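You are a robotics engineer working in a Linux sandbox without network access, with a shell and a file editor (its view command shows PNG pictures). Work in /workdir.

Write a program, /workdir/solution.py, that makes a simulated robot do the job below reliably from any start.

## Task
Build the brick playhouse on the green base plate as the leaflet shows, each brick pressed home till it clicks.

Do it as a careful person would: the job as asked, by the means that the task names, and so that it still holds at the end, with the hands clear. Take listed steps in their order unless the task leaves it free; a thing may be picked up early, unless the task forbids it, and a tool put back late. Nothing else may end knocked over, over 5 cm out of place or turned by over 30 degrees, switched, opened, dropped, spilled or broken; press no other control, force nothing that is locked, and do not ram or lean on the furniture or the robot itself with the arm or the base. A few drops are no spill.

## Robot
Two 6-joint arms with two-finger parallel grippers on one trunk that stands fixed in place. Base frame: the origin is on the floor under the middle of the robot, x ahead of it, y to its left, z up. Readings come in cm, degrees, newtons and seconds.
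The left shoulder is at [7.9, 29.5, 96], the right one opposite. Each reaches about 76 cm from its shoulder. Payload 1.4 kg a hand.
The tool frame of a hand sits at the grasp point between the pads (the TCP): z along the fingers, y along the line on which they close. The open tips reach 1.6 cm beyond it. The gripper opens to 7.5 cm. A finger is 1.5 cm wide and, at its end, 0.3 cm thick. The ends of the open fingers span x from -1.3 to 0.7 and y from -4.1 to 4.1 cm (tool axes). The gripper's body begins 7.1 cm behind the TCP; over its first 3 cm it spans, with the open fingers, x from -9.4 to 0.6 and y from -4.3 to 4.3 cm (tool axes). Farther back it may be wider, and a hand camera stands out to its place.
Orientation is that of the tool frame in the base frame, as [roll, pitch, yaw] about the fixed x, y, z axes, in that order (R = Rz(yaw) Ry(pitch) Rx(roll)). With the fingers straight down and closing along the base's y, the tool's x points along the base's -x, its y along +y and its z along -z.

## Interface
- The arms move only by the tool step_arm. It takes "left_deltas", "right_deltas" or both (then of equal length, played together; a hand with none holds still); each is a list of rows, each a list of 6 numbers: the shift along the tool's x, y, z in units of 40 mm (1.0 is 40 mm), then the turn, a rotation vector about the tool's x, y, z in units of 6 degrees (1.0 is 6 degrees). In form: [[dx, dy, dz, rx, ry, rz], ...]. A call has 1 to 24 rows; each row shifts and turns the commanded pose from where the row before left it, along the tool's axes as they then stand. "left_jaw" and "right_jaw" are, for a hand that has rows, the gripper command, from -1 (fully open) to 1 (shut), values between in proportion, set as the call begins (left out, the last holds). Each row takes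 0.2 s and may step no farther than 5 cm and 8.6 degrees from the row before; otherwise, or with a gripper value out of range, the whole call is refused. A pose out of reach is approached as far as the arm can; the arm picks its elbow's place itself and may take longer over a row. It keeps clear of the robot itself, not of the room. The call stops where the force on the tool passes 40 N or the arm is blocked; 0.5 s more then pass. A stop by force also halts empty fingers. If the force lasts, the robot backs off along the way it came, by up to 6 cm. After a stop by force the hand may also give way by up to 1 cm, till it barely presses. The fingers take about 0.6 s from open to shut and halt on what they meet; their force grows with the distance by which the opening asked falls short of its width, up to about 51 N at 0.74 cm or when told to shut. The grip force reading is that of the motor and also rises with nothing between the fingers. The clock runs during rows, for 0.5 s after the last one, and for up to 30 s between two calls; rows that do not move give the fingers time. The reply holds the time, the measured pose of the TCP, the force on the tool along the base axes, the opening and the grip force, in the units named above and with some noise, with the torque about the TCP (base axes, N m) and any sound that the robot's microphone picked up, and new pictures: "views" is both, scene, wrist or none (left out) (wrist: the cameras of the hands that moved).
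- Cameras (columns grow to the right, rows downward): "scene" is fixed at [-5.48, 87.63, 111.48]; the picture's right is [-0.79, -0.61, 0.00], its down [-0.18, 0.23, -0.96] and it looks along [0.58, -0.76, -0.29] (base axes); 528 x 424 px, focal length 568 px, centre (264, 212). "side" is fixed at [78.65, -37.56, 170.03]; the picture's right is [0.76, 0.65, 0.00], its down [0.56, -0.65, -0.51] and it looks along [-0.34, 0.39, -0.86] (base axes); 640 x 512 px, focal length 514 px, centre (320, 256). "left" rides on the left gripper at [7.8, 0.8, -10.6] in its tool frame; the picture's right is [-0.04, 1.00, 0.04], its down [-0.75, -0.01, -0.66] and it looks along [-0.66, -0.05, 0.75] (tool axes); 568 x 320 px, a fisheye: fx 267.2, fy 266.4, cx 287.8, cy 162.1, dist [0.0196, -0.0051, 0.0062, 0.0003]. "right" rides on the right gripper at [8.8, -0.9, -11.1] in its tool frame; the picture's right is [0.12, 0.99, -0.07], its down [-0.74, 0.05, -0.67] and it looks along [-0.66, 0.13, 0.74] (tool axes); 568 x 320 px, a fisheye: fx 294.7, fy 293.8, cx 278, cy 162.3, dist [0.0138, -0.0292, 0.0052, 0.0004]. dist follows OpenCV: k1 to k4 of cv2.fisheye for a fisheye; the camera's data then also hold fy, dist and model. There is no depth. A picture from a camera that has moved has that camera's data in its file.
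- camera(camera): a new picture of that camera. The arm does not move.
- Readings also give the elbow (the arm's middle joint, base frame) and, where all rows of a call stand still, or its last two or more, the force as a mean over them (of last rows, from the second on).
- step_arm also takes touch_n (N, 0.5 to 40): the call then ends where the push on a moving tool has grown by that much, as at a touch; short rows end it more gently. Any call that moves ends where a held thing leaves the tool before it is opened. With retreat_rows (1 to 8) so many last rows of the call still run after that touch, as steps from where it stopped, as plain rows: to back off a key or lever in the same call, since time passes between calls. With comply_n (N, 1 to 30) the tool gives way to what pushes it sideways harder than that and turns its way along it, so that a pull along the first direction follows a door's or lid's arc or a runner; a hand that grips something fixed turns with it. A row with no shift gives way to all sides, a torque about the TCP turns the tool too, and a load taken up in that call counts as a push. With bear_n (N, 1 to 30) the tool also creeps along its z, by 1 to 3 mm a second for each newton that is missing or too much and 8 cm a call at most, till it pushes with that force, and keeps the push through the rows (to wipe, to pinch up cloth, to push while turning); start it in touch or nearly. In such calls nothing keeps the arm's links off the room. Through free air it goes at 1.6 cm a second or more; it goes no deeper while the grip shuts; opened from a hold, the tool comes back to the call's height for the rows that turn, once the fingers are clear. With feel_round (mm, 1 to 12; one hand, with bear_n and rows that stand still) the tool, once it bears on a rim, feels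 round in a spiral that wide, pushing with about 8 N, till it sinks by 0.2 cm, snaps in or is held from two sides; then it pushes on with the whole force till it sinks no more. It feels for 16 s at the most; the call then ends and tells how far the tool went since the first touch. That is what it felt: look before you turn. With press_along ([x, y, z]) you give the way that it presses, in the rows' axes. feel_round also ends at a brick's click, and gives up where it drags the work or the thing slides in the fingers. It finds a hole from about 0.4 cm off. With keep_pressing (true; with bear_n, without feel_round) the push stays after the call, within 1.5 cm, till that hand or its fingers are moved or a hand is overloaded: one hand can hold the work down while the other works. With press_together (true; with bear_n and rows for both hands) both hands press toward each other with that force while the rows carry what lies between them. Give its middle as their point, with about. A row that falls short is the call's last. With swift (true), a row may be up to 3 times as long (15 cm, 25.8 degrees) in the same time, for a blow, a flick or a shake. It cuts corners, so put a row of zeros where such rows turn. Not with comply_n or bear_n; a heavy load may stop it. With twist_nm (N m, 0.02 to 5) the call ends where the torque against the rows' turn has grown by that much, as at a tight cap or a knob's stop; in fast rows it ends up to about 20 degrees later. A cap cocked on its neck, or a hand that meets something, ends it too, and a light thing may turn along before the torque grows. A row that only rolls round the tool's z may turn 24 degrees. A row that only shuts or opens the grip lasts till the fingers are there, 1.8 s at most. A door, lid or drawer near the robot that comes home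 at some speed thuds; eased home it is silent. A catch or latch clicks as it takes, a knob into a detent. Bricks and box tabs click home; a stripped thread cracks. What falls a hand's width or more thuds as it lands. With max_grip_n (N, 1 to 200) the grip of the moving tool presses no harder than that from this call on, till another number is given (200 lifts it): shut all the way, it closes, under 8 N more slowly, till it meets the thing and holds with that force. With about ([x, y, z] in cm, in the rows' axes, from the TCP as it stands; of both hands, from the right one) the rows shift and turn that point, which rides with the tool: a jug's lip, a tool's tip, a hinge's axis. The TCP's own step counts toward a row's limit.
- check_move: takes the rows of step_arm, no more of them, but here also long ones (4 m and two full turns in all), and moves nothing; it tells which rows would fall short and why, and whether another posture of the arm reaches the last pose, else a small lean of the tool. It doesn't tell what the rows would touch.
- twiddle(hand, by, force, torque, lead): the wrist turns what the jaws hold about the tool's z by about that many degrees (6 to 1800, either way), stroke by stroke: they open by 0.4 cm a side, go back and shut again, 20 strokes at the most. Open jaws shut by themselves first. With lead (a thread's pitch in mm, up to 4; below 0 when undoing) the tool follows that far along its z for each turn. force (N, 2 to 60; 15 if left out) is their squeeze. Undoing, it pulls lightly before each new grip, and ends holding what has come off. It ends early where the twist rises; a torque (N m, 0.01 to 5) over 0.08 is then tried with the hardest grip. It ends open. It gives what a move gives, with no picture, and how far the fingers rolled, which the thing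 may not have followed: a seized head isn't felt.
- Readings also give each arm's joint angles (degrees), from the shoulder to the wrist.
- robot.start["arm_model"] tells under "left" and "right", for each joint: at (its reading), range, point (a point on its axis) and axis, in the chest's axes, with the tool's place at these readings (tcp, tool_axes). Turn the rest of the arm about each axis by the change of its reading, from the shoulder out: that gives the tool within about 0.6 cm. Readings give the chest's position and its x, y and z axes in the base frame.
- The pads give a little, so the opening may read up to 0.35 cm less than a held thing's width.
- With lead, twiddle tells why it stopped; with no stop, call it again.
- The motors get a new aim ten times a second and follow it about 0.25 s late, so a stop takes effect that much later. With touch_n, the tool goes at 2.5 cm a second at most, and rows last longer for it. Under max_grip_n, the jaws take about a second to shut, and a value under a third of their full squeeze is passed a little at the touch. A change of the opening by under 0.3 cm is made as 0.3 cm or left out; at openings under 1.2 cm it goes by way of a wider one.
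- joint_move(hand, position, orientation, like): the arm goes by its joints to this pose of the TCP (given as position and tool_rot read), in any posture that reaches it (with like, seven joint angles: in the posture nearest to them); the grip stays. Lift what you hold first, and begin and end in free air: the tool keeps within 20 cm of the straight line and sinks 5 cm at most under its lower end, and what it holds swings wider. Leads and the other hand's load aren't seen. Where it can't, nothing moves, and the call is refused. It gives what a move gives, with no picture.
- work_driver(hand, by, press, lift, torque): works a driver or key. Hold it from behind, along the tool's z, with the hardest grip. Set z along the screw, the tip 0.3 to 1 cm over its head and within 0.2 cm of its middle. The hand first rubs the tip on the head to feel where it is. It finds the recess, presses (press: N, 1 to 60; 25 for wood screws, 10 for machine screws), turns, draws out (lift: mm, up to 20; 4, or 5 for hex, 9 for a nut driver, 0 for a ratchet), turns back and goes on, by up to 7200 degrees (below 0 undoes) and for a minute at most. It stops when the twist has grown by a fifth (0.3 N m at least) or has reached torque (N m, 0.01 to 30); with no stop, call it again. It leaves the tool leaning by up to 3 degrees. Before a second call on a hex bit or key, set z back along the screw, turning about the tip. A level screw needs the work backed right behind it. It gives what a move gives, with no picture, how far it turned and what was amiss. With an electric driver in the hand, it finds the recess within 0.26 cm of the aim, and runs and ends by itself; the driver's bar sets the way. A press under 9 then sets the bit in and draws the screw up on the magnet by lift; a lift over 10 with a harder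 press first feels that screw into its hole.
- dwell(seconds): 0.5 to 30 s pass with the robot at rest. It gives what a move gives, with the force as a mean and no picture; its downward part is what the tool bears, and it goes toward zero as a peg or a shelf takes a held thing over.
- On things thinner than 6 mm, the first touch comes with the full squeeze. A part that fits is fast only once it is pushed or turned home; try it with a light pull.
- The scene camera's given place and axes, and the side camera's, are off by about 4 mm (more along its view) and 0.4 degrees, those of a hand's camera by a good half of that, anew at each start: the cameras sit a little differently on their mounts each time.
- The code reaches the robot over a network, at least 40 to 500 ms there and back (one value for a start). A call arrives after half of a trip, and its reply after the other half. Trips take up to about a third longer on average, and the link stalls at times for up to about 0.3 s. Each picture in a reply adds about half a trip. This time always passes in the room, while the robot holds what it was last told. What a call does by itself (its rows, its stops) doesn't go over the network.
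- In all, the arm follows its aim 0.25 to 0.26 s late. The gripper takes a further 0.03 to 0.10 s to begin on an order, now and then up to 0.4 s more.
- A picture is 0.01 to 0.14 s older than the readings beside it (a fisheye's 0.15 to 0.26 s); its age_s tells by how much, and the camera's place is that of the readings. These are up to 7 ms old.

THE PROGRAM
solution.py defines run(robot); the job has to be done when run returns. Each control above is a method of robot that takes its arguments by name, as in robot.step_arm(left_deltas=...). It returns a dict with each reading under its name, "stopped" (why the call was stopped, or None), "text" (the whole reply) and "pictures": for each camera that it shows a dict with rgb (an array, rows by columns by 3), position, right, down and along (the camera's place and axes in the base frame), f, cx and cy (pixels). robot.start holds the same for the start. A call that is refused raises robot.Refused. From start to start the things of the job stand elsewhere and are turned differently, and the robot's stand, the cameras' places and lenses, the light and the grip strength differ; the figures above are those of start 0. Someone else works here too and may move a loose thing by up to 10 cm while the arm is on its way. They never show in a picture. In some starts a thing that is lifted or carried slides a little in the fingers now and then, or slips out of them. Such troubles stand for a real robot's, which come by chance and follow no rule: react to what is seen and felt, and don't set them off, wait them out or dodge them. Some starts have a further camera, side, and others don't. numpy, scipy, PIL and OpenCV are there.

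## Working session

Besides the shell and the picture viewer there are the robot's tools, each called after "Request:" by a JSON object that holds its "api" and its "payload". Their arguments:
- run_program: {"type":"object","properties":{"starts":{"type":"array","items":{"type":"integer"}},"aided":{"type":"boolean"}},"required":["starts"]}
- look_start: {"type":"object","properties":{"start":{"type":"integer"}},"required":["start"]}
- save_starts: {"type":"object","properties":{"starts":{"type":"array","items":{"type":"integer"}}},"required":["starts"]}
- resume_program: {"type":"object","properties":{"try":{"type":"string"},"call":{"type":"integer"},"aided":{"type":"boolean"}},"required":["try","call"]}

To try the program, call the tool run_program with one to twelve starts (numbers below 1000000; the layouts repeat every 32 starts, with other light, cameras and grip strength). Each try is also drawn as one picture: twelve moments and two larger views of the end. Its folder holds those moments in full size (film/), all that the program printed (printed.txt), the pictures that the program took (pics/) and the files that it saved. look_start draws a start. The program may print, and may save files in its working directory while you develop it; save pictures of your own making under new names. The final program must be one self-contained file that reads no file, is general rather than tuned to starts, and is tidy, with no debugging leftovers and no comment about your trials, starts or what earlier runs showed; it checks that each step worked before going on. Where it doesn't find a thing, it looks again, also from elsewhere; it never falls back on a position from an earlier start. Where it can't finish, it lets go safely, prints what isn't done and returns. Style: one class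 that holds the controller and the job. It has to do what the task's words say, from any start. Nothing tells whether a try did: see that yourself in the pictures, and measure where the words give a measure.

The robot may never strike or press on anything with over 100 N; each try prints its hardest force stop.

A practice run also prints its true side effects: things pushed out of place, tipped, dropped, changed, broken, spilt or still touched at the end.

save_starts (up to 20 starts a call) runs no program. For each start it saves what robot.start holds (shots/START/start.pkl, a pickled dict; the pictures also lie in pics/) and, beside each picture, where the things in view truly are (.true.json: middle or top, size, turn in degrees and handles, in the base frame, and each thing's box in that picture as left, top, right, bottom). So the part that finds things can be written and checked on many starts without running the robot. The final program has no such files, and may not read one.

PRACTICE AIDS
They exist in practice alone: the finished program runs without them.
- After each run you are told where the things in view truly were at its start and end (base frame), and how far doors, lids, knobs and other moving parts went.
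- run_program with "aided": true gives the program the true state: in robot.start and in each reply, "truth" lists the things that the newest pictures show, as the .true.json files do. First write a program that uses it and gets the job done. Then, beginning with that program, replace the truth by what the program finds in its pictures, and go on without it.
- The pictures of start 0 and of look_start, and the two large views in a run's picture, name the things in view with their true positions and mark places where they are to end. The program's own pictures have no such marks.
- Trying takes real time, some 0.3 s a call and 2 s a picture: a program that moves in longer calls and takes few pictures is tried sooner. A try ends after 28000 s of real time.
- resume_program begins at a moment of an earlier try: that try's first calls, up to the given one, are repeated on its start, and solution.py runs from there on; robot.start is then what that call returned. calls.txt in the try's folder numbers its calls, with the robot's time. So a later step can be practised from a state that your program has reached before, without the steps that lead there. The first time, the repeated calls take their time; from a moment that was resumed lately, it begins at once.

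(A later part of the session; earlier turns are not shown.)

View /workdir/v/b.png

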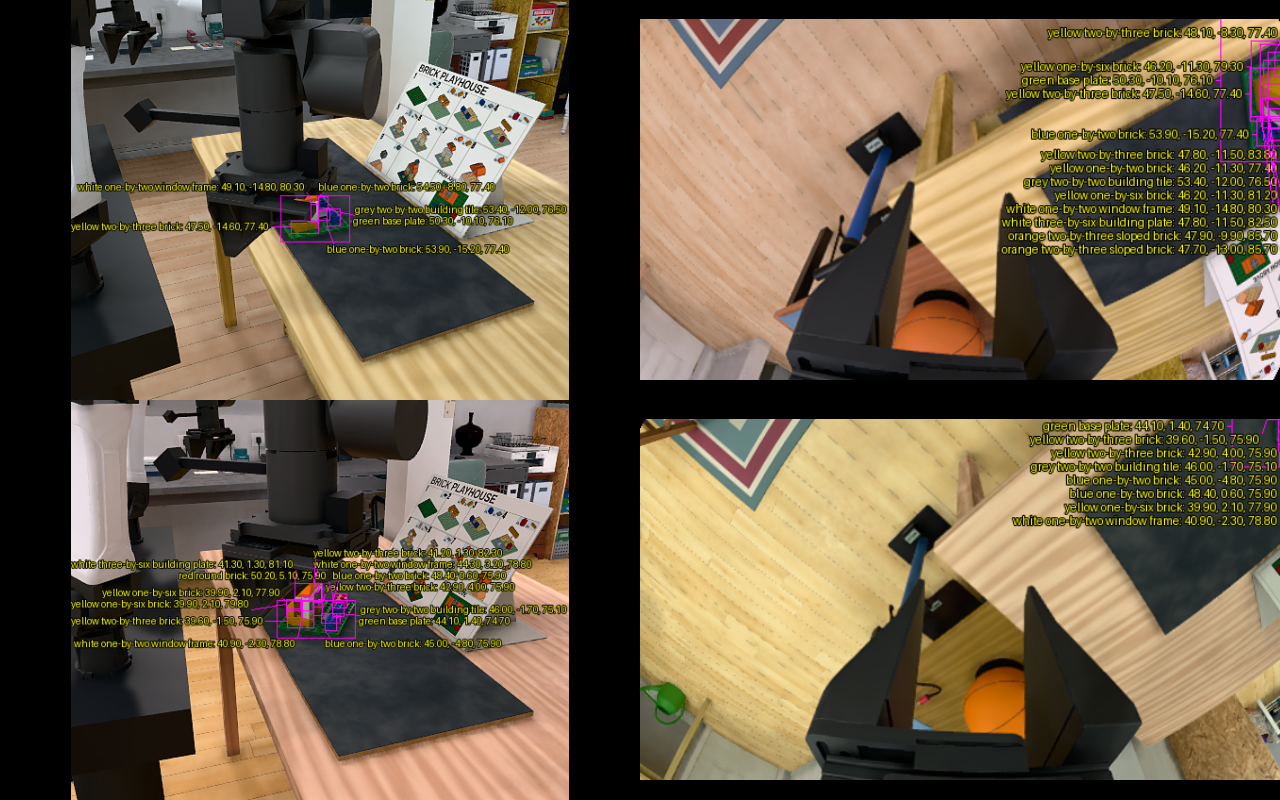

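Request:
{"api": "run_program", "payload": {"starts": [401,402,403,404,405,406,407,408,422,426]}}

```text
start 401: the program ran to its end; ended at 1681 s after 857 calls; force stops 0; side effects: none; picture: runs/047_start401/film.png
truly, at the start (base frame, cm): green base plate middle [61.5, -1.2, 76.0], turned -93.0 degrees; yellow two-by-three brick middle [62.7, 36.0, 76.7], turned 96.0 degrees; yellow two-by-three brick middle [51.6, 10.2, 76.7], turned 155.0 degrees; yellow one-by-two brick middle [51.7, 44.8, 75.8], turned -54.0 degrees; grey two-by-two building tile middle [71.8, -32.5, 75.8], turned -23.0 degrees; blue one-by-two brick middle [43.1, 38.7, 76.7], turned 24.0 degrees; blue one-by-two brick middle [67.2, 9.9, 76.7], turned 32.0 degrees; yellow one-by-six brick middle [51.7, -41.4, 76.7], turned 52.0 degrees; red round brick middle [47.3, -22.4, 76.2], turned 131.0 degrees; yellow one-by-six brick middle [55.9, -17.5, 76.7], turned 122.0 degrees; white one-by-two window frame middle [39.2, 23.0, 75.4], turned -73.0 degrees; white one-by-two window frame middle [52.0, 4.3, 77.6], turned 177.0 degrees; white three-by-six building plate middle [57.6, 19.7, 76.0], turned 71.0 degrees; yellow two-by-three brick middle [49.3, -31.2, 76.6], turned -126.0 degrees; orange two-by-three sloped brick middle [65.5, -14.3, 76.7], turned 118.0 degrees; orange two-by-three sloped brick middle [63.2, -46.9, 75.8], turned 119.0 degrees
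truly, at the end (base frame, cm): green base plate middle [52.5, 13.5, 76.0], turned -88.0 degrees; yellow two-by-three brick middle [54.9, 11.9, 77.3], turned 2.0 degrees; yellow two-by-three brick middle [54.7, 18.3, 77.3], turned -178.0 degrees; yellow one-by-two brick middle [56.4, 15.2, 77.3], turned -88.0 degrees; grey two-by-two building tile middle [49.2, 15.0, 76.5], turned 2.0 degrees; blue one-by-two brick middle [48.3, 18.2, 77.3], turned 92.0 degrees; blue one-by-two brick middle [48.5, 11.8, 77.3], turned 92.0 degrees; yellow one-by-six brick middle [56.4, 15.2, 81.2], turned 92.0 degrees; red round brick middle [49.4, 7.0, 77.3], turned -88.0 degrees; yellow one-by-six brick middle [56.4, 15.2, 79.2], turned -88.0 degrees; white one-by-two window frame middle [53.3, 11.9, 80.2], turned 92.0 degrees; white one-by-two window frame middle [53.1, 18.3, 80.2], turned -88.0 degrees; white three-by-six building plate middle [54.8, 15.1, 82.4], turned 92.0 degrees; yellow two-by-three brick middle [54.8, 15.1, 83.7], turned 2.0 degrees; orange two-by-three sloped brick middle [54.8, 16.7, 85.7], turned 92.0 degrees; orange two-by-three sloped brick middle [54.9, 13.5, 85.7], turned -88.0 degrees
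The playhouse is built.

start 402: the program ran to its end; ended at 1505 s after 698 calls; force stops 0; side effects: none; picture: runs/047_start402/film.png
truly, at the start (base frame, cm): green base plate middle [58.4, 15.5, 74.6], turned -86.0 degrees; yellow two-by-three brick middle [35.1, 45.3, 74.8], turned 75.0 degrees; yellow two-by-three brick middle [38.2, 3.7, 75.2], turned 103.0 degrees; yellow one-by-two brick middle [46.8, 66.7, 74.3], turned -177.0 degrees; grey two-by-two building tile middle [53.7, -26.1, 73.5], turned 179.0 degrees; blue one-by-two brick middle [51.0, 57.4, 75.2], turned 30.0 degrees; blue one-by-two brick middle [34.3, 36.2, 74.3], turned 130.0 degrees; yellow one-by-six brick middle [36.3, -25.1, 75.0], turned -86.0 degrees; red round brick middle [45.4, 33.3, 75.2], turned 180.0 degrees; yellow one-by-six brick middle [43.1, 0.8, 75.2], turned 68.0 degrees; white one-by-two window frame middle [35.6, 54.6, 75.3], turned -33.0 degrees; white one-by-two window frame middle [44.1, 13.2, 76.2], turned 13.0 degrees; white three-by-six building plate middle [39.0, 26.5, 74.6], turned -47.0 degrees; yellow two-by-three brick middle [49.8, 41.9, 75.2], turned 170.0 degrees; orange two-by-three sloped brick middle [55.2, 45.3, 75.2], turned -147.0 degrees; orange two-by-three sloped brick middle [53.7, -9.7, 75.2], turned 170.0 degrees
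truly, at the end (base frame, cm): green base plate middle [47.0, 7.1, 74.6], turned -108.0 degrees; yellow two-by-three brick middle [44.2, 6.3, 82.3], turned 162.0 degrees; yellow two-by-three brick middle [43.2, 3.3, 75.9], turned -18.0 degrees; yellow one-by-two brick middle [42.7, 6.8, 75.9], turned -108.0 degrees; grey two-by-two building tile middle [49.5, 4.6, 75.0], turned -18.0 degrees; blue one-by-two brick middle [51.3, 7.5, 75.9], turned -108.0 degrees; blue one-by-two brick middle [49.3, 1.4, 75.9], turned -108.0 degrees; yellow one-by-six brick middle [42.7, 6.8, 79.7], turned -108.0 degrees; red round brick middle [52.0, 12.3, 75.9], turned -18.0 degrees; yellow one-by-six brick middle [42.7, 6.8, 77.8], turned -108.0 degrees; white one-by-two window frame middle [46.7, 8.9, 78.8], turned -108.0 degrees; white one-by-two window frame middle [44.7, 2.8, 78.8], turned 72.0 degrees; white three-by-six building plate middle [44.2, 6.4, 81.0], turned 72.0 degrees; yellow two-by-three brick middle [45.2, 9.4, 75.9], turned 162.0 degrees; orange two-by-three sloped brick middle [45.1, 9.4, 82.3], turned 72.0 degrees; orange two-by-three sloped brick middle [43.7, 4.8, 84.2], turned -108.0 degrees
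step 5: there is no way to grip the yellow 1x6 brick; trying again
step 5: the yellow 1x6 brick is not where it was; trying again
The playhouse is built.

start 403: the program ran to its end; ended at 1484 s after 586 calls; force stops 1, the hardest at 41 N; side effects: none; picture: runs/047_start403/film.png
truly, at the start (base frame, cm): green base plate middle [40.8, 8.7, 75.0], turned 157.0 degrees; yellow two-by-three brick middle [55.3, 22.8, 75.6], turned 110.0 degrees; yellow two-by-three brick middle [48.3, 38.3, 75.6], turned -83.0 degrees; yellow one-by-two brick middle [29.0, 49.0, 75.6], turned -31.0 degrees; grey two-by-two building tile middle [53.9, -24.2, 74.7], turned 86.0 degrees; blue one-by-two brick middle [36.2, 44.9, 75.6], turned -109.0 degrees; blue one-by-two brick middle [36.1, 31.1, 75.6], turned -113.0 degrees; yellow one-by-six brick middle [32.7, -23.4, 74.3], turned 120.0 degrees; red round brick middle [30.5, 23.8, 75.6], turned -177.0 degrees; yellow one-by-six brick middle [39.9, -12.5, 75.6], turned 24.0 degrees; white one-by-two window frame middle [30.4, 39.8, 76.6], turned 106.0 degrees; white one-by-two window frame middle [26.6, 32.0, 74.3], turned -108.0 degrees; white three-by-six building plate middle [45.5, 27.5, 75.0], turned -133.0 degrees; yellow two-by-three brick middle [32.0, -13.9, 75.1], turned -53.0 degrees; orange two-by-three sloped brick middle [47.1, 48.4, 75.6], turned -28.0 degrees; orange two-by-three sloped brick middle [55.2, -3.9, 75.6], turned 113.0 degrees
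truly, at the end (base frame, cm): green base plate middle [40.3, 9.3, 75.0], turned 158.0 degrees; yellow two-by-three brick middle [40.9, 6.5, 82.6], turned -112.0 degrees; yellow two-by-three brick middle [43.8, 5.3, 76.2], turned -112.0 degrees; yellow one-by-two brick middle [40.3, 5.0, 76.2], turned -22.0 degrees; grey two-by-two building tile middle [43.0, 11.7, 75.4], turned -112.0 degrees; blue one-by-two brick middle [46.3, 11.2, 76.2], turned 158.0 degrees; blue one-by-two brick middle [40.3, 13.6, 76.2], turned 158.0 degrees; yellow one-by-six brick middle [40.3, 5.0, 80.1], turned -22.0 degrees; red round brick middle [35.6, 14.7, 76.2], turned 68.0 degrees; yellow one-by-six brick middle [40.3, 5.0, 78.2], turned -22.0 degrees; white one-by-two window frame middle [44.4, 6.7, 79.1], turned 158.0 degrees; white one-by-two window frame middle [38.5, 9.2, 79.1], turned 158.0 degrees; white three-by-six building plate middle [40.9, 6.5, 81.4], turned 158.0 degrees; yellow two-by-three brick middle [37.9, 7.7, 76.2], turned 68.0 degrees; orange two-by-three sloped brick middle [43.8, 5.3, 82.6], turned -22.0 degrees; orange two-by-three sloped brick middle [39.4, 7.1, 84.6], turned 158.0 degrees
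step 4: the red round brick is not where it was; trying again
The playhouse is built.

start 404: the program ran to its end; ended at 1260 s after 544 calls; force stops 0; side effects: none; picture: runs/047_start404/film.png
truly, at the start (base frame, cm): green base plate middle [48.1, 10.8, 75.8], turned -175.0 degrees; yellow two-by-three brick middle [40.1, 40.1, 76.4], turned 166.0 degrees; yellow two-by-three brick middle [50.7, -31.6, 76.4], turned 14.0 degrees; yellow one-by-two brick middle [30.6, 51.6, 76.0], turned 97.0 degrees; grey two-by-two building tile middle [37.3, -12.0, 75.6], turned 150.0 degrees; blue one-by-two brick middle [45.0, 45.0, 76.4], turned -140.0 degrees; blue one-by-two brick middle [49.3, 29.8, 76.4], turned -173.0 degrees; yellow one-by-six brick middle [35.6, -31.2, 76.4], turned -146.0 degrees; red round brick middle [50.2, -21.8, 76.4], turned -174.0 degrees; yellow one-by-six brick middle [32.1, -8.8, 76.4], turned 91.0 degrees; white one-by-two window frame middle [27.0, 50.6, 76.5], turned -79.0 degrees; white one-by-two window frame middle [34.5, 18.1, 77.4], turned 30.0 degrees; white three-by-six building plate middle [41.1, 26.9, 75.8], turned -9.0 degrees; yellow two-by-three brick middle [34.1, 11.2, 76.4], turned -162.0 degrees; orange two-by-three sloped brick middle [53.0, -8.4, 76.4], turned -70.0 degrees; orange two-by-three sloped brick middle [31.9, -23.0, 76.4], turned -39.0 degrees
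truly, at the end (base frame, cm): green base plate middle [40.0, 5.8, 75.8], turned -111.0 degrees; yellow two-by-three brick middle [36.1, 2.2, 77.0], turned -21.0 degrees; yellow two-by-three brick middle [37.2, 5.2, 83.5], turned 159.0 degrees; yellow one-by-two brick middle [35.7, 5.8, 77.0], turned 69.0 degrees; grey two-by-two building tile middle [42.4, 3.2, 76.2], turned 159.0 degrees; blue one-by-two brick middle [42.1, -0.1, 77.0], turned 69.0 degrees; blue one-by-two brick middle [44.3, 5.9, 77.1], turned 69.0 degrees; yellow one-by-six brick middle [35.7, 5.8, 80.9], turned -111.0 degrees; red round brick middle [45.3, 10.7, 77.1], turned 159.0 degrees; yellow one-by-six brick middle [35.7, 5.8, 79.0], turned 69.0 degrees; white one-by-two window frame middle [39.8, 7.6, 79.9], turned -111.0 degrees; white one-by-two window frame middle [37.6, 1.6, 79.9], turned 69.0 degrees; white three-by-six building plate middle [37.2, 5.2, 82.2], turned -111.0 degrees; yellow two-by-three brick middle [38.3, 8.2, 77.0], turned -21.0 degrees; orange two-by-three sloped brick middle [36.6, 3.7, 85.4], turned -111.0 degrees; orange two-by-three sloped brick middle [37.8, 6.7, 85.4], turned 69.0 degrees
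step 8: more pops than clicks were heard, so the bricks there were pressed again
The playhouse is built.

start 405: the program ran to its end; ended at 978 s after 484 calls; force stops 0; side effects: none; picture: runs/047_start405/film.png
truly, at the start (base frame, cm): green base plate middle [37.7, -0.1, 75.9], turned 82.0 degrees; yellow two-by-three brick middle [53.4, 37.4, 76.5], turned 105.0 degrees; yellow two-by-three brick middle [42.5, 32.5, 76.5], turned 40.0 degrees; yellow one-by-two brick middle [47.6, 47.6, 75.6], turned 135.0 degrees; grey two-by-two building tile middle [51.4, -23.2, 75.7], turned -59.0 degrees; blue one-by-two brick middle [40.7, 47.0, 75.2], turned 19.0 degrees; blue one-by-two brick middle [29.7, 24.1, 75.6], turned 161.0 degrees; yellow one-by-six brick middle [37.1, -28.3, 76.5], turned 15.0 degrees; red round brick middle [42.5, -19.1, 76.5], turned 5.0 degrees; yellow one-by-six brick middle [34.6, -17.3, 76.5], turned -121.0 degrees; white one-by-two window frame middle [36.4, 29.0, 77.5], turned 29.0 degrees; white one-by-two window frame middle [28.6, 12.7, 76.6], turned 123.0 degrees; white three-by-six building plate middle [51.8, 8.2, 75.9], turned -9.0 degrees; yellow two-by-three brick middle [26.9, -20.3, 76.2], turned 29.0 degrees; orange two-by-three sloped brick middle [53.4, -11.4, 76.5], turned -176.0 degrees; orange two-by-three sloped brick middle [44.3, -34.1, 76.5], turned -101.0 degrees
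truly, at the end (base frame, cm): green base plate middle [37.5, -0.4, 75.9], turned 83.0 degrees; yellow two-by-three brick middle [34.9, -1.7, 83.6], turned -7.0 degrees; yellow two-by-three brick middle [34.5, -4.8, 77.2], turned -7.0 degrees; yellow one-by-two brick middle [33.3, -1.5, 77.2], turned 83.0 degrees; grey two-by-two building tile middle [40.4, -2.3, 76.3], turned -7.0 degrees; blue one-by-two brick middle [41.6, 0.7, 77.2], turned -97.0 degrees; blue one-by-two brick middle [40.9, -5.6, 77.2], turned 83.0 degrees; yellow one-by-six brick middle [33.3, -1.5, 79.1], turned 83.0 degrees; red round brick middle [41.4, 5.6, 77.2], turned -7.0 degrees; yellow one-by-six brick middle [33.3, -1.5, 81.0], turned -97.0 degrees; white one-by-two window frame middle [36.1, -5.0, 80.0], turned 83.0 degrees; white one-by-two window frame middle [36.8, 1.3, 80.0], turned 83.0 degrees; white three-by-six building plate middle [34.9, -1.7, 82.3], turned -97.0 degrees; yellow two-by-three brick middle [35.3, 1.5, 77.2], turned 173.0 degrees; orange two-by-three sloped brick middle [34.7, -3.3, 85.5], turned -97.0 degrees; orange two-by-three sloped brick middle [34.5, -4.9, 83.6], turned -97.0 degrees
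The playhouse is built.

start 406: the program ran to its end; ended at 1668 s after 714 calls; force stops 0; side effects: none; picture: runs/047_start406/film.png
truly, at the start (base frame, cm): green base plate middle [57.6, -6.3, 74.7], turned -157.0 degrees; yellow two-by-three brick middle [38.5, -39.3, 75.3], turned 96.0 degrees; yellow two-by-three brick middle [51.9, 28.5, 75.3], turned 111.0 degrees; yellow one-by-two brick middle [62.8, 41.2, 75.3], turned -17.0 degrees; grey two-by-two building tile middle [54.0, -26.3, 74.5], turned 16.0 degrees; blue one-by-two brick middle [46.3, 41.8, 75.3], turned -104.0 degrees; blue one-by-two brick middle [63.3, 19.7, 75.3], turned 68.0 degrees; yellow one-by-six brick middle [44.9, -35.1, 75.3], turned -65.0 degrees; red round brick middle [40.7, -22.4, 75.3], turned -68.0 degrees; yellow one-by-six brick middle [46.5, -16.5, 75.3], turned -94.0 degrees; white one-by-two window frame middle [42.5, 38.6, 75.4], turned -78.0 degrees; white one-by-two window frame middle [41.7, 7.2, 76.3], turned 129.0 degrees; white three-by-six building plate middle [52.5, 18.2, 74.7], turned -77.0 degrees; yellow two-by-three brick middle [35.6, -29.7, 74.9], turned -104.0 degrees; orange two-by-three sloped brick middle [63.7, 37.7, 75.3], turned -80.0 degrees; orange two-by-three sloped brick middle [51.0, -20.1, 75.3], turned 153.0 degrees
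truly, at the end (base frame, cm): green base plate middle [48.4, 1.3, 74.7], turned -98.0 degrees; yellow two-by-three brick middle [45.3, -3.1, 76.0], turned 172.0 degrees; yellow two-by-three brick middle [46.2, 3.2, 76.0], turned -8.0 degrees; yellow one-by-two brick middle [44.2, 0.2, 76.0], turned -98.0 degrees; grey two-by-two building tile middle [51.3, -0.8, 75.1], turned 82.0 degrees; blue one-by-two brick middle [51.7, -4.0, 76.0], turned 82.0 degrees; blue one-by-two brick middle [52.6, 2.3, 76.0], turned -98.0 degrees; yellow one-by-six brick middle [44.2, 0.2, 79.8], turned 82.0 degrees; red round brick middle [52.4, 7.2, 76.0], turned 172.0 degrees; yellow one-by-six brick middle [44.2, 0.2, 77.9], turned -98.0 degrees; white one-by-two window frame middle [47.8, 3.0, 78.9], turned -98.0 degrees; white one-by-two window frame middle [46.9, -3.4, 78.9], turned 82.0 degrees; white three-by-six building plate middle [45.8, 0.0, 81.1], turned -98.0 degrees; yellow two-by-three brick middle [45.8, 0.0, 82.4], turned 172.0 degrees; orange two-by-three sloped brick middle [46.0, 1.6, 84.3], turned 82.0 degrees; orange two-by-three sloped brick middle [45.3, -3.1, 82.4], turned -98.0 degrees
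step 9: more pops than clicks were heard, so the bricks there were pressed again
The playhouse is built.

start 407: the program ran to its end; ended at 1563 s after 794 calls; force stops 1, the hardest at 40 N; side effects: none; picture: runs/047_start407/film.png
truly, at the start (base frame, cm): green base plate middle [63.0, -10.2, 74.8], turned -162.0 degrees; yellow two-by-three brick middle [56.1, 26.0, 75.5], turned -118.0 degrees; yellow two-by-three brick middle [36.9, 28.6, 75.1], turned -10.0 degrees; yellow one-by-two brick middle [45.3, 38.1, 74.6], turned -25.0 degrees; grey two-by-two building tile middle [41.2, -41.4, 73.7], turned 93.0 degrees; blue one-by-two brick middle [50.7, 32.8, 75.1], turned 87.0 degrees; blue one-by-two brick middle [49.2, -9.3, 75.5], turned -134.0 degrees; yellow one-by-six brick middle [57.6, -59.4, 74.6], turned -19.0 degrees; red round brick middle [61.0, -34.0, 75.5], turned -37.0 degrees; yellow one-by-six brick middle [46.1, -27.3, 75.5], turned -160.0 degrees; white one-by-two window frame middle [54.6, 20.7, 76.4], turned 121.0 degrees; white one-by-two window frame middle [47.0, -1.0, 76.4], turned -156.0 degrees; white three-by-six building plate middle [40.4, -10.8, 74.7], turned 7.0 degrees; yellow two-by-three brick middle [48.6, -49.2, 75.5], turned 174.0 degrees; orange two-by-three sloped brick middle [64.9, -25.7, 75.5], turned -157.0 degrees; orange two-by-three sloped brick middle [62.2, -45.6, 75.5], turned -116.0 degrees
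truly, at the end (base frame, cm): green base plate middle [48.2, -26.4, 74.8], turned -88.0 degrees; yellow two-by-three brick middle [45.9, -28.1, 82.5], turned -178.0 degrees; yellow two-by-three brick middle [45.8, -24.9, 76.1], turned -178.0 degrees; yellow one-by-two brick middle [44.3, -28.1, 76.1], turned 92.0 degrees; grey two-by-two building tile middle [51.5, -27.9, 75.3], turned 92.0 degrees; blue one-by-two brick middle [52.2, -24.6, 76.1], turned -88.0 degrees; blue one-by-two brick middle [52.4, -31.0, 76.1], turned 92.0 degrees; yellow one-by-six brick middle [44.3, -28.1, 80.0], turned -88.0 degrees; red round brick middle [51.2, -19.9, 76.1], turned -178.0 degrees; yellow one-by-six brick middle [44.3, -28.1, 78.0], turned 92.0 degrees; white one-by-two window frame middle [47.4, -24.8, 79.0], turned -88.0 degrees; white one-by-two window frame middle [47.6, -31.2, 79.0], turned -88.0 degrees; white three-by-six building plate middle [45.9, -28.1, 81.2], turned -88.0 degrees; yellow two-by-three brick middle [46.0, -31.3, 76.1], turned -178.0 degrees; orange two-by-three sloped brick middle [45.8, -26.5, 84.5], turned 92.0 degrees; orange two-by-three sloped brick middle [45.8, -24.9, 82.5], turned 92.0 degrees
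The playhouse is built.

start 408: the program ran to its end; ended at 1188 s after 576 calls; force stops 0; side effects: none; picture: runs/047_start408/film.png
truly, at the start (base frame, cm): green base plate middle [42.6, 5.8, 75.1], turned -84.0 degrees; yellow two-by-three brick middle [26.6, 48.1, 74.9], turned -103.0 degrees; yellow two-by-three brick middle [46.6, 47.8, 75.4], turned -116.0 degrees; yellow one-by-two brick middle [37.0, 50.2, 74.9], turned -118.0 degrees; grey two-by-two building tile middle [23.1, -18.4, 74.0], turned 36.0 degrees; blue one-by-two brick middle [39.9, 39.2, 75.8], turned 165.0 degrees; blue one-by-two brick middle [41.9, 26.2, 75.8], turned -174.0 degrees; yellow one-by-six brick middle [43.7, -31.6, 75.8], turned 151.0 degrees; red round brick middle [43.1, -19.3, 75.8], turned 169.0 degrees; yellow one-by-six brick middle [32.9, -12.3, 75.8], turned -95.0 degrees; white one-by-two window frame middle [28.7, 35.4, 76.7], turned -145.0 degrees; white one-by-two window frame middle [24.9, 30.3, 75.8], turned 72.0 degrees; white three-by-six building plate middle [27.5, 8.9, 75.1], turned 69.0 degrees; yellow two-by-three brick middle [23.2, -29.2, 75.3], turned 81.0 degrees; orange two-by-three sloped brick middle [23.4, -12.5, 75.4], turned 108.0 degrees; orange two-by-three sloped brick middle [32.7, -27.3, 75.8], turned -33.0 degrees
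truly, at the end (base frame, cm): green base plate middle [42.5, 5.4, 75.1], turned -84.0 degrees; yellow two-by-three brick middle [40.7, 0.4, 76.4], turned -173.0 degrees; yellow two-by-three brick middle [40.0, 6.7, 76.4], turned -174.0 degrees; yellow one-by-two brick middle [38.7, 3.4, 76.4], turned 96.0 degrees; grey two-by-two building tile middle [45.9, 4.2, 75.6], turned 6.0 degrees; blue one-by-two brick middle [46.3, 7.5, 76.4], turned 96.0 degrees; blue one-by-two brick middle [47.0, 1.1, 76.4], turned 96.0 degrees; yellow one-by-six brick middle [38.7, 3.4, 80.3], turned -83.0 degrees; red round brick middle [45.0, 12.1, 76.4], turned -84.0 degrees; yellow one-by-six brick middle [38.7, 3.4, 78.3], turned -84.0 degrees; white one-by-two window frame middle [42.3, 0.6, 79.3], turned -84.0 degrees; white one-by-two window frame middle [41.5, 6.9, 79.3], turned 96.0 degrees; white three-by-six building plate middle [40.3, 3.6, 81.5], turned 97.0 degrees; yellow two-by-three brick middle [40.3, 3.6, 82.8], turned 6.0 degrees; orange two-by-three sloped brick middle [40.5, 2.0, 84.7], turned -84.0 degrees; orange two-by-three sloped brick middle [39.9, 6.7, 82.8], turned 97.0 degrees
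step 8: more pops than clicks were heard, so the bricks there were pressed again
The playhouse is built.

start 422: the program ran to its end; ended at 1446 s after 768 calls; force stops 1, the hardest at 43 N; side effects: none; picture: runs/047_start422/film.png
truly, at the start (base frame, cm): green base plate middle [65.6, -12.5, 76.1], turned -78.0 degrees; yellow two-by-three brick middle [64.6, 33.5, 76.5], turned -40.0 degrees; yellow two-by-three brick middle [62.9, 17.8, 76.8], turned 95.0 degrees; yellow one-by-two brick middle [54.9, 27.1, 76.8], turned -139.0 degrees; grey two-by-two building tile middle [57.8, -32.6, 75.9], turned 88.0 degrees; blue one-by-two brick middle [60.7, 30.8, 76.8], turned -67.0 degrees; blue one-by-two brick middle [43.5, -10.1, 76.8], turned -96.0 degrees; yellow one-by-six brick middle [40.9, -39.1, 76.8], turned -169.0 degrees; red round brick middle [58.1, -38.5, 76.8], turned -96.0 degrees; yellow one-by-six brick middle [48.2, -26.7, 76.8], turned -100.0 degrees; white one-by-two window frame middle [49.1, 19.2, 77.7], turned 48.0 degrees; white one-by-two window frame middle [51.9, -25.9, 77.7], turned -95.0 degrees; white three-by-six building plate middle [44.3, -1.2, 76.1], turned -169.0 degrees; yellow two-by-three brick middle [42.1, -27.3, 76.8], turned -33.0 degrees; orange two-by-three sloped brick middle [63.0, -46.9, 76.8], turned 31.0 degrees; orange two-by-three sloped brick middle [44.6, -53.0, 76.3], turned -171.0 degrees
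truly, at the end (base frame, cm): green base plate middle [51.6, -22.8, 76.1], turned -166.0 degrees; yellow two-by-three brick middle [49.4, -20.9, 83.8], turned 104.0 degrees; yellow two-by-three brick middle [52.5, -20.1, 77.4], turned -76.0 degrees; yellow one-by-two brick middle [49.0, -19.3, 77.4], turned -166.0 degrees; grey two-by-two building tile middle [50.8, -26.3, 76.5], turned 104.0 degrees; blue one-by-two brick middle [54.1, -26.3, 77.4], turned 14.0 degrees; blue one-by-two brick middle [47.9, -27.9, 77.4], turned -166.0 degrees; yellow one-by-six brick middle [49.0, -19.3, 79.3], turned -166.0 degrees; red round brick middle [58.5, -24.3, 77.4], turned 14.0 degrees; yellow one-by-six brick middle [49.0, -19.3, 81.2], turned -166.0 degrees; white one-by-two window frame middle [52.9, -21.6, 80.3], turned 14.0 degrees; white one-by-two window frame middle [46.7, -23.2, 80.3], turned 14.0 degrees; white three-by-six building plate middle [49.4, -20.9, 82.5], turned -166.0 degrees; yellow two-by-three brick middle [46.3, -21.6, 77.4], turned -76.0 degrees; orange two-by-three sloped brick middle [51.0, -20.5, 85.7], turned 14.0 degrees; orange two-by-three sloped brick middle [46.3, -21.6, 83.8], turned -166.0 degrees
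step 2: the yellow 2x3 brick is not where it was; trying again
step 4: the red round brick has not clicked; trying again
The playhouse is built.

start 426: the program ran to its end; ended at 1482 s after 690 calls; force stops 1, the hardest at 40 N; side effects: none; picture: runs/047_start426/film.png
truly, at the start (base frame, cm): green base plate middle [51.2, 3.1, 74.7], turned -97.0 degrees; yellow two-by-three brick middle [50.7, 39.9, 75.3], turned 160.0 degrees; yellow two-by-three brick middle [49.0, 32.3, 75.3], turned 94.0 degrees; yellow one-by-two brick middle [33.6, 40.6, 75.3], turned 141.0 degrees; grey two-by-two building tile middle [53.8, -35.7, 74.4], turned 49.0 degrees; blue one-by-two brick middle [44.2, 37.3, 75.3], turned -120.0 degrees; blue one-by-two brick middle [31.7, 23.8, 75.3], turned 50.0 degrees; yellow one-by-six brick middle [42.8, -26.5, 75.3], turned -67.0 degrees; red round brick middle [36.4, -36.4, 75.3], turned 107.0 degrees; yellow one-by-six brick middle [34.4, -15.6, 75.3], turned 115.0 degrees; white one-by-two window frame middle [34.4, 32.9, 76.3], turned 161.0 degrees; white one-by-two window frame middle [33.5, 16.7, 76.3], turned -124.0 degrees; white three-by-six building plate middle [43.5, 21.2, 74.7], turned 99.0 degrees; yellow two-by-three brick middle [52.7, -17.0, 75.3], turned 151.0 degrees; orange two-by-three sloped brick middle [50.7, -28.7, 75.3], turned -162.0 degrees; orange two-by-three sloped brick middle [52.5, -48.0, 74.4], turned -138.0 degrees
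truly, at the end (base frame, cm): green base plate middle [43.6, 1.2, 74.7], turned -109.0 degrees; yellow two-by-three brick middle [39.8, -2.6, 75.9], turned -19.0 degrees; yellow two-by-three brick middle [41.8, 3.5, 75.9], turned 161.0 degrees; yellow one-by-two brick middle [39.3, 1.0, 75.9], turned 71.0 degrees; grey two-by-two building tile middle [46.1, -1.3, 75.1], turned -19.0 degrees; blue one-by-two brick middle [45.8, -4.6, 75.9], turned -109.0 degrees; blue one-by-two brick middle [47.9, 1.4, 76.0], turned 71.0 degrees; yellow one-by-six brick middle [39.3, 1.0, 79.8], turned 71.0 degrees; red round brick middle [48.6, 6.2, 75.9], turned -19.0 degrees; yellow one-by-six brick middle [39.3, 1.0, 77.9], turned -109.0 degrees; white one-by-two window frame middle [43.3, 3.0, 78.8], turned 71.0 degrees; white one-by-two window frame middle [41.3, -3.1, 78.8], turned -109.0 degrees; white three-by-six building plate middle [40.8, 0.5, 81.1], turned 71.0 degrees; yellow two-by-three brick middle [40.8, 0.5, 82.3], turned 161.0 degrees; orange two-by-three sloped brick middle [40.3, -1.1, 84.3], turned -109.0 degrees; orange two-by-three sloped brick middle [41.3, 2.0, 84.3], turned 71.0 degrees
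step 1: the base plate has been moved; trying again
step 6: more pops than clicks were heard, so the bricks there were pressed again
step 7: the yellow 2x3 brick does not go onto its studs; trying again
The playhouse is built.
```

```bash
cd /workdir; dev/ends '047*'; cmp solution.py runs/047_start426/solution.py && echo same; grep -l "more pops" runs/04[567]*/printed.txt | wc -l; grep -l "trying again" runs/04[567]*/printed.txt | wc -l; cat runs/04[567]*/printed.txt | sed 's/^step [0-9]: //' | sort | uniq -c | sort -rn
```

```text
same
10
18
     34 The playhouse is built.
     10 more pops than clicks were heard, so the bricks there were pressed again
      5 the yellow 1x6 brick is not where it was; trying again
      3 the orange slope is not where it was; trying again
      3 the blue 1x2 brick is not where it was; trying again
      2 there is no way to grip the yellow 1x6 brick; trying again
      2 the white window does not go onto its studs; trying again
      2 the pictures of the orange slope do not agree; trying again
      2 the grey tile is not where it was; trying again
      2 the base plate is not where it was; trying again
      2 the base plate has not come along; trying again
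      2 the base plate has been moved; trying again
      1 there is no way to grip the red round brick; trying again
      1 there is no way to grip the orange slope; trying again
      1 the yellow 2x3 brick is not where it was; trying again
      1 the yellow 2x3 brick does not go onto its studs; trying again
      1 the white window is not where it was; trying again
      1 the white window is not over its seat; trying again
      1 the white 3x6 plate is not where it was; trying again
      1 the right arm was stopped: out of reach; trying again
      1 the red round brick is not where it was; trying again
      1 the red round brick has not clicked; trying again
      1 the fingers did not close on the yellow 2x3 brick as they should; trying again
      1 looking round: the right arm was stopped: out of reach; trying again
```

View /workdir/v/a.png

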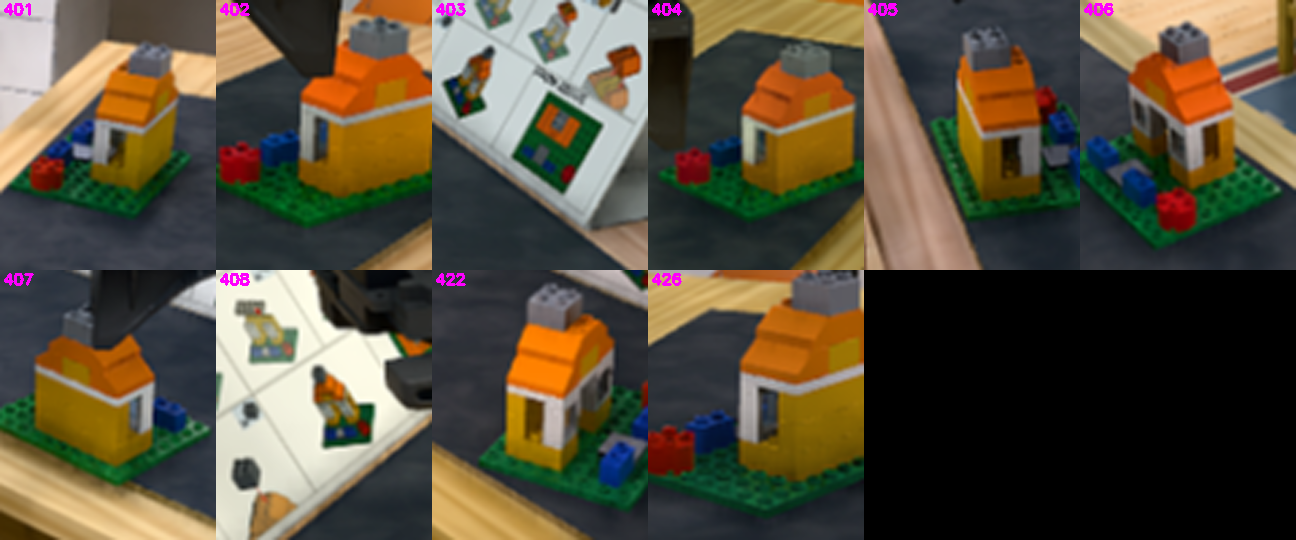

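View /workdir/v/b.png

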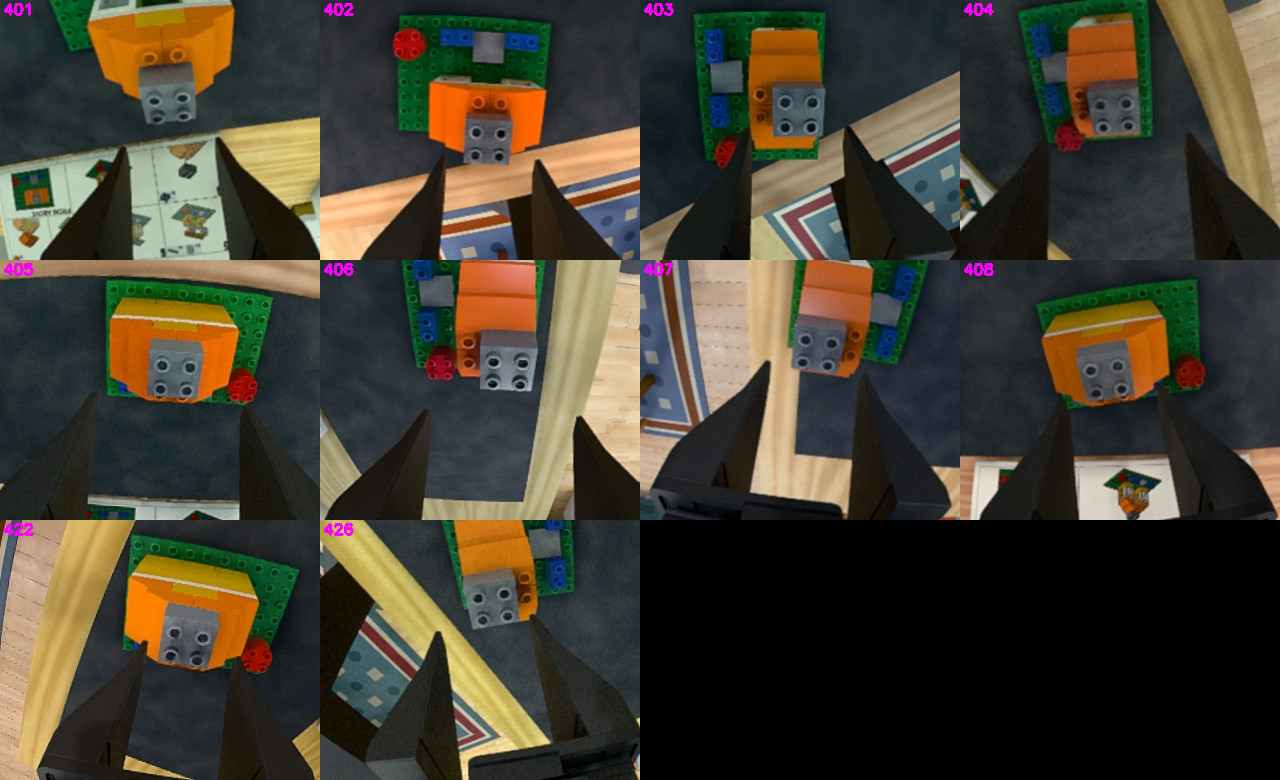

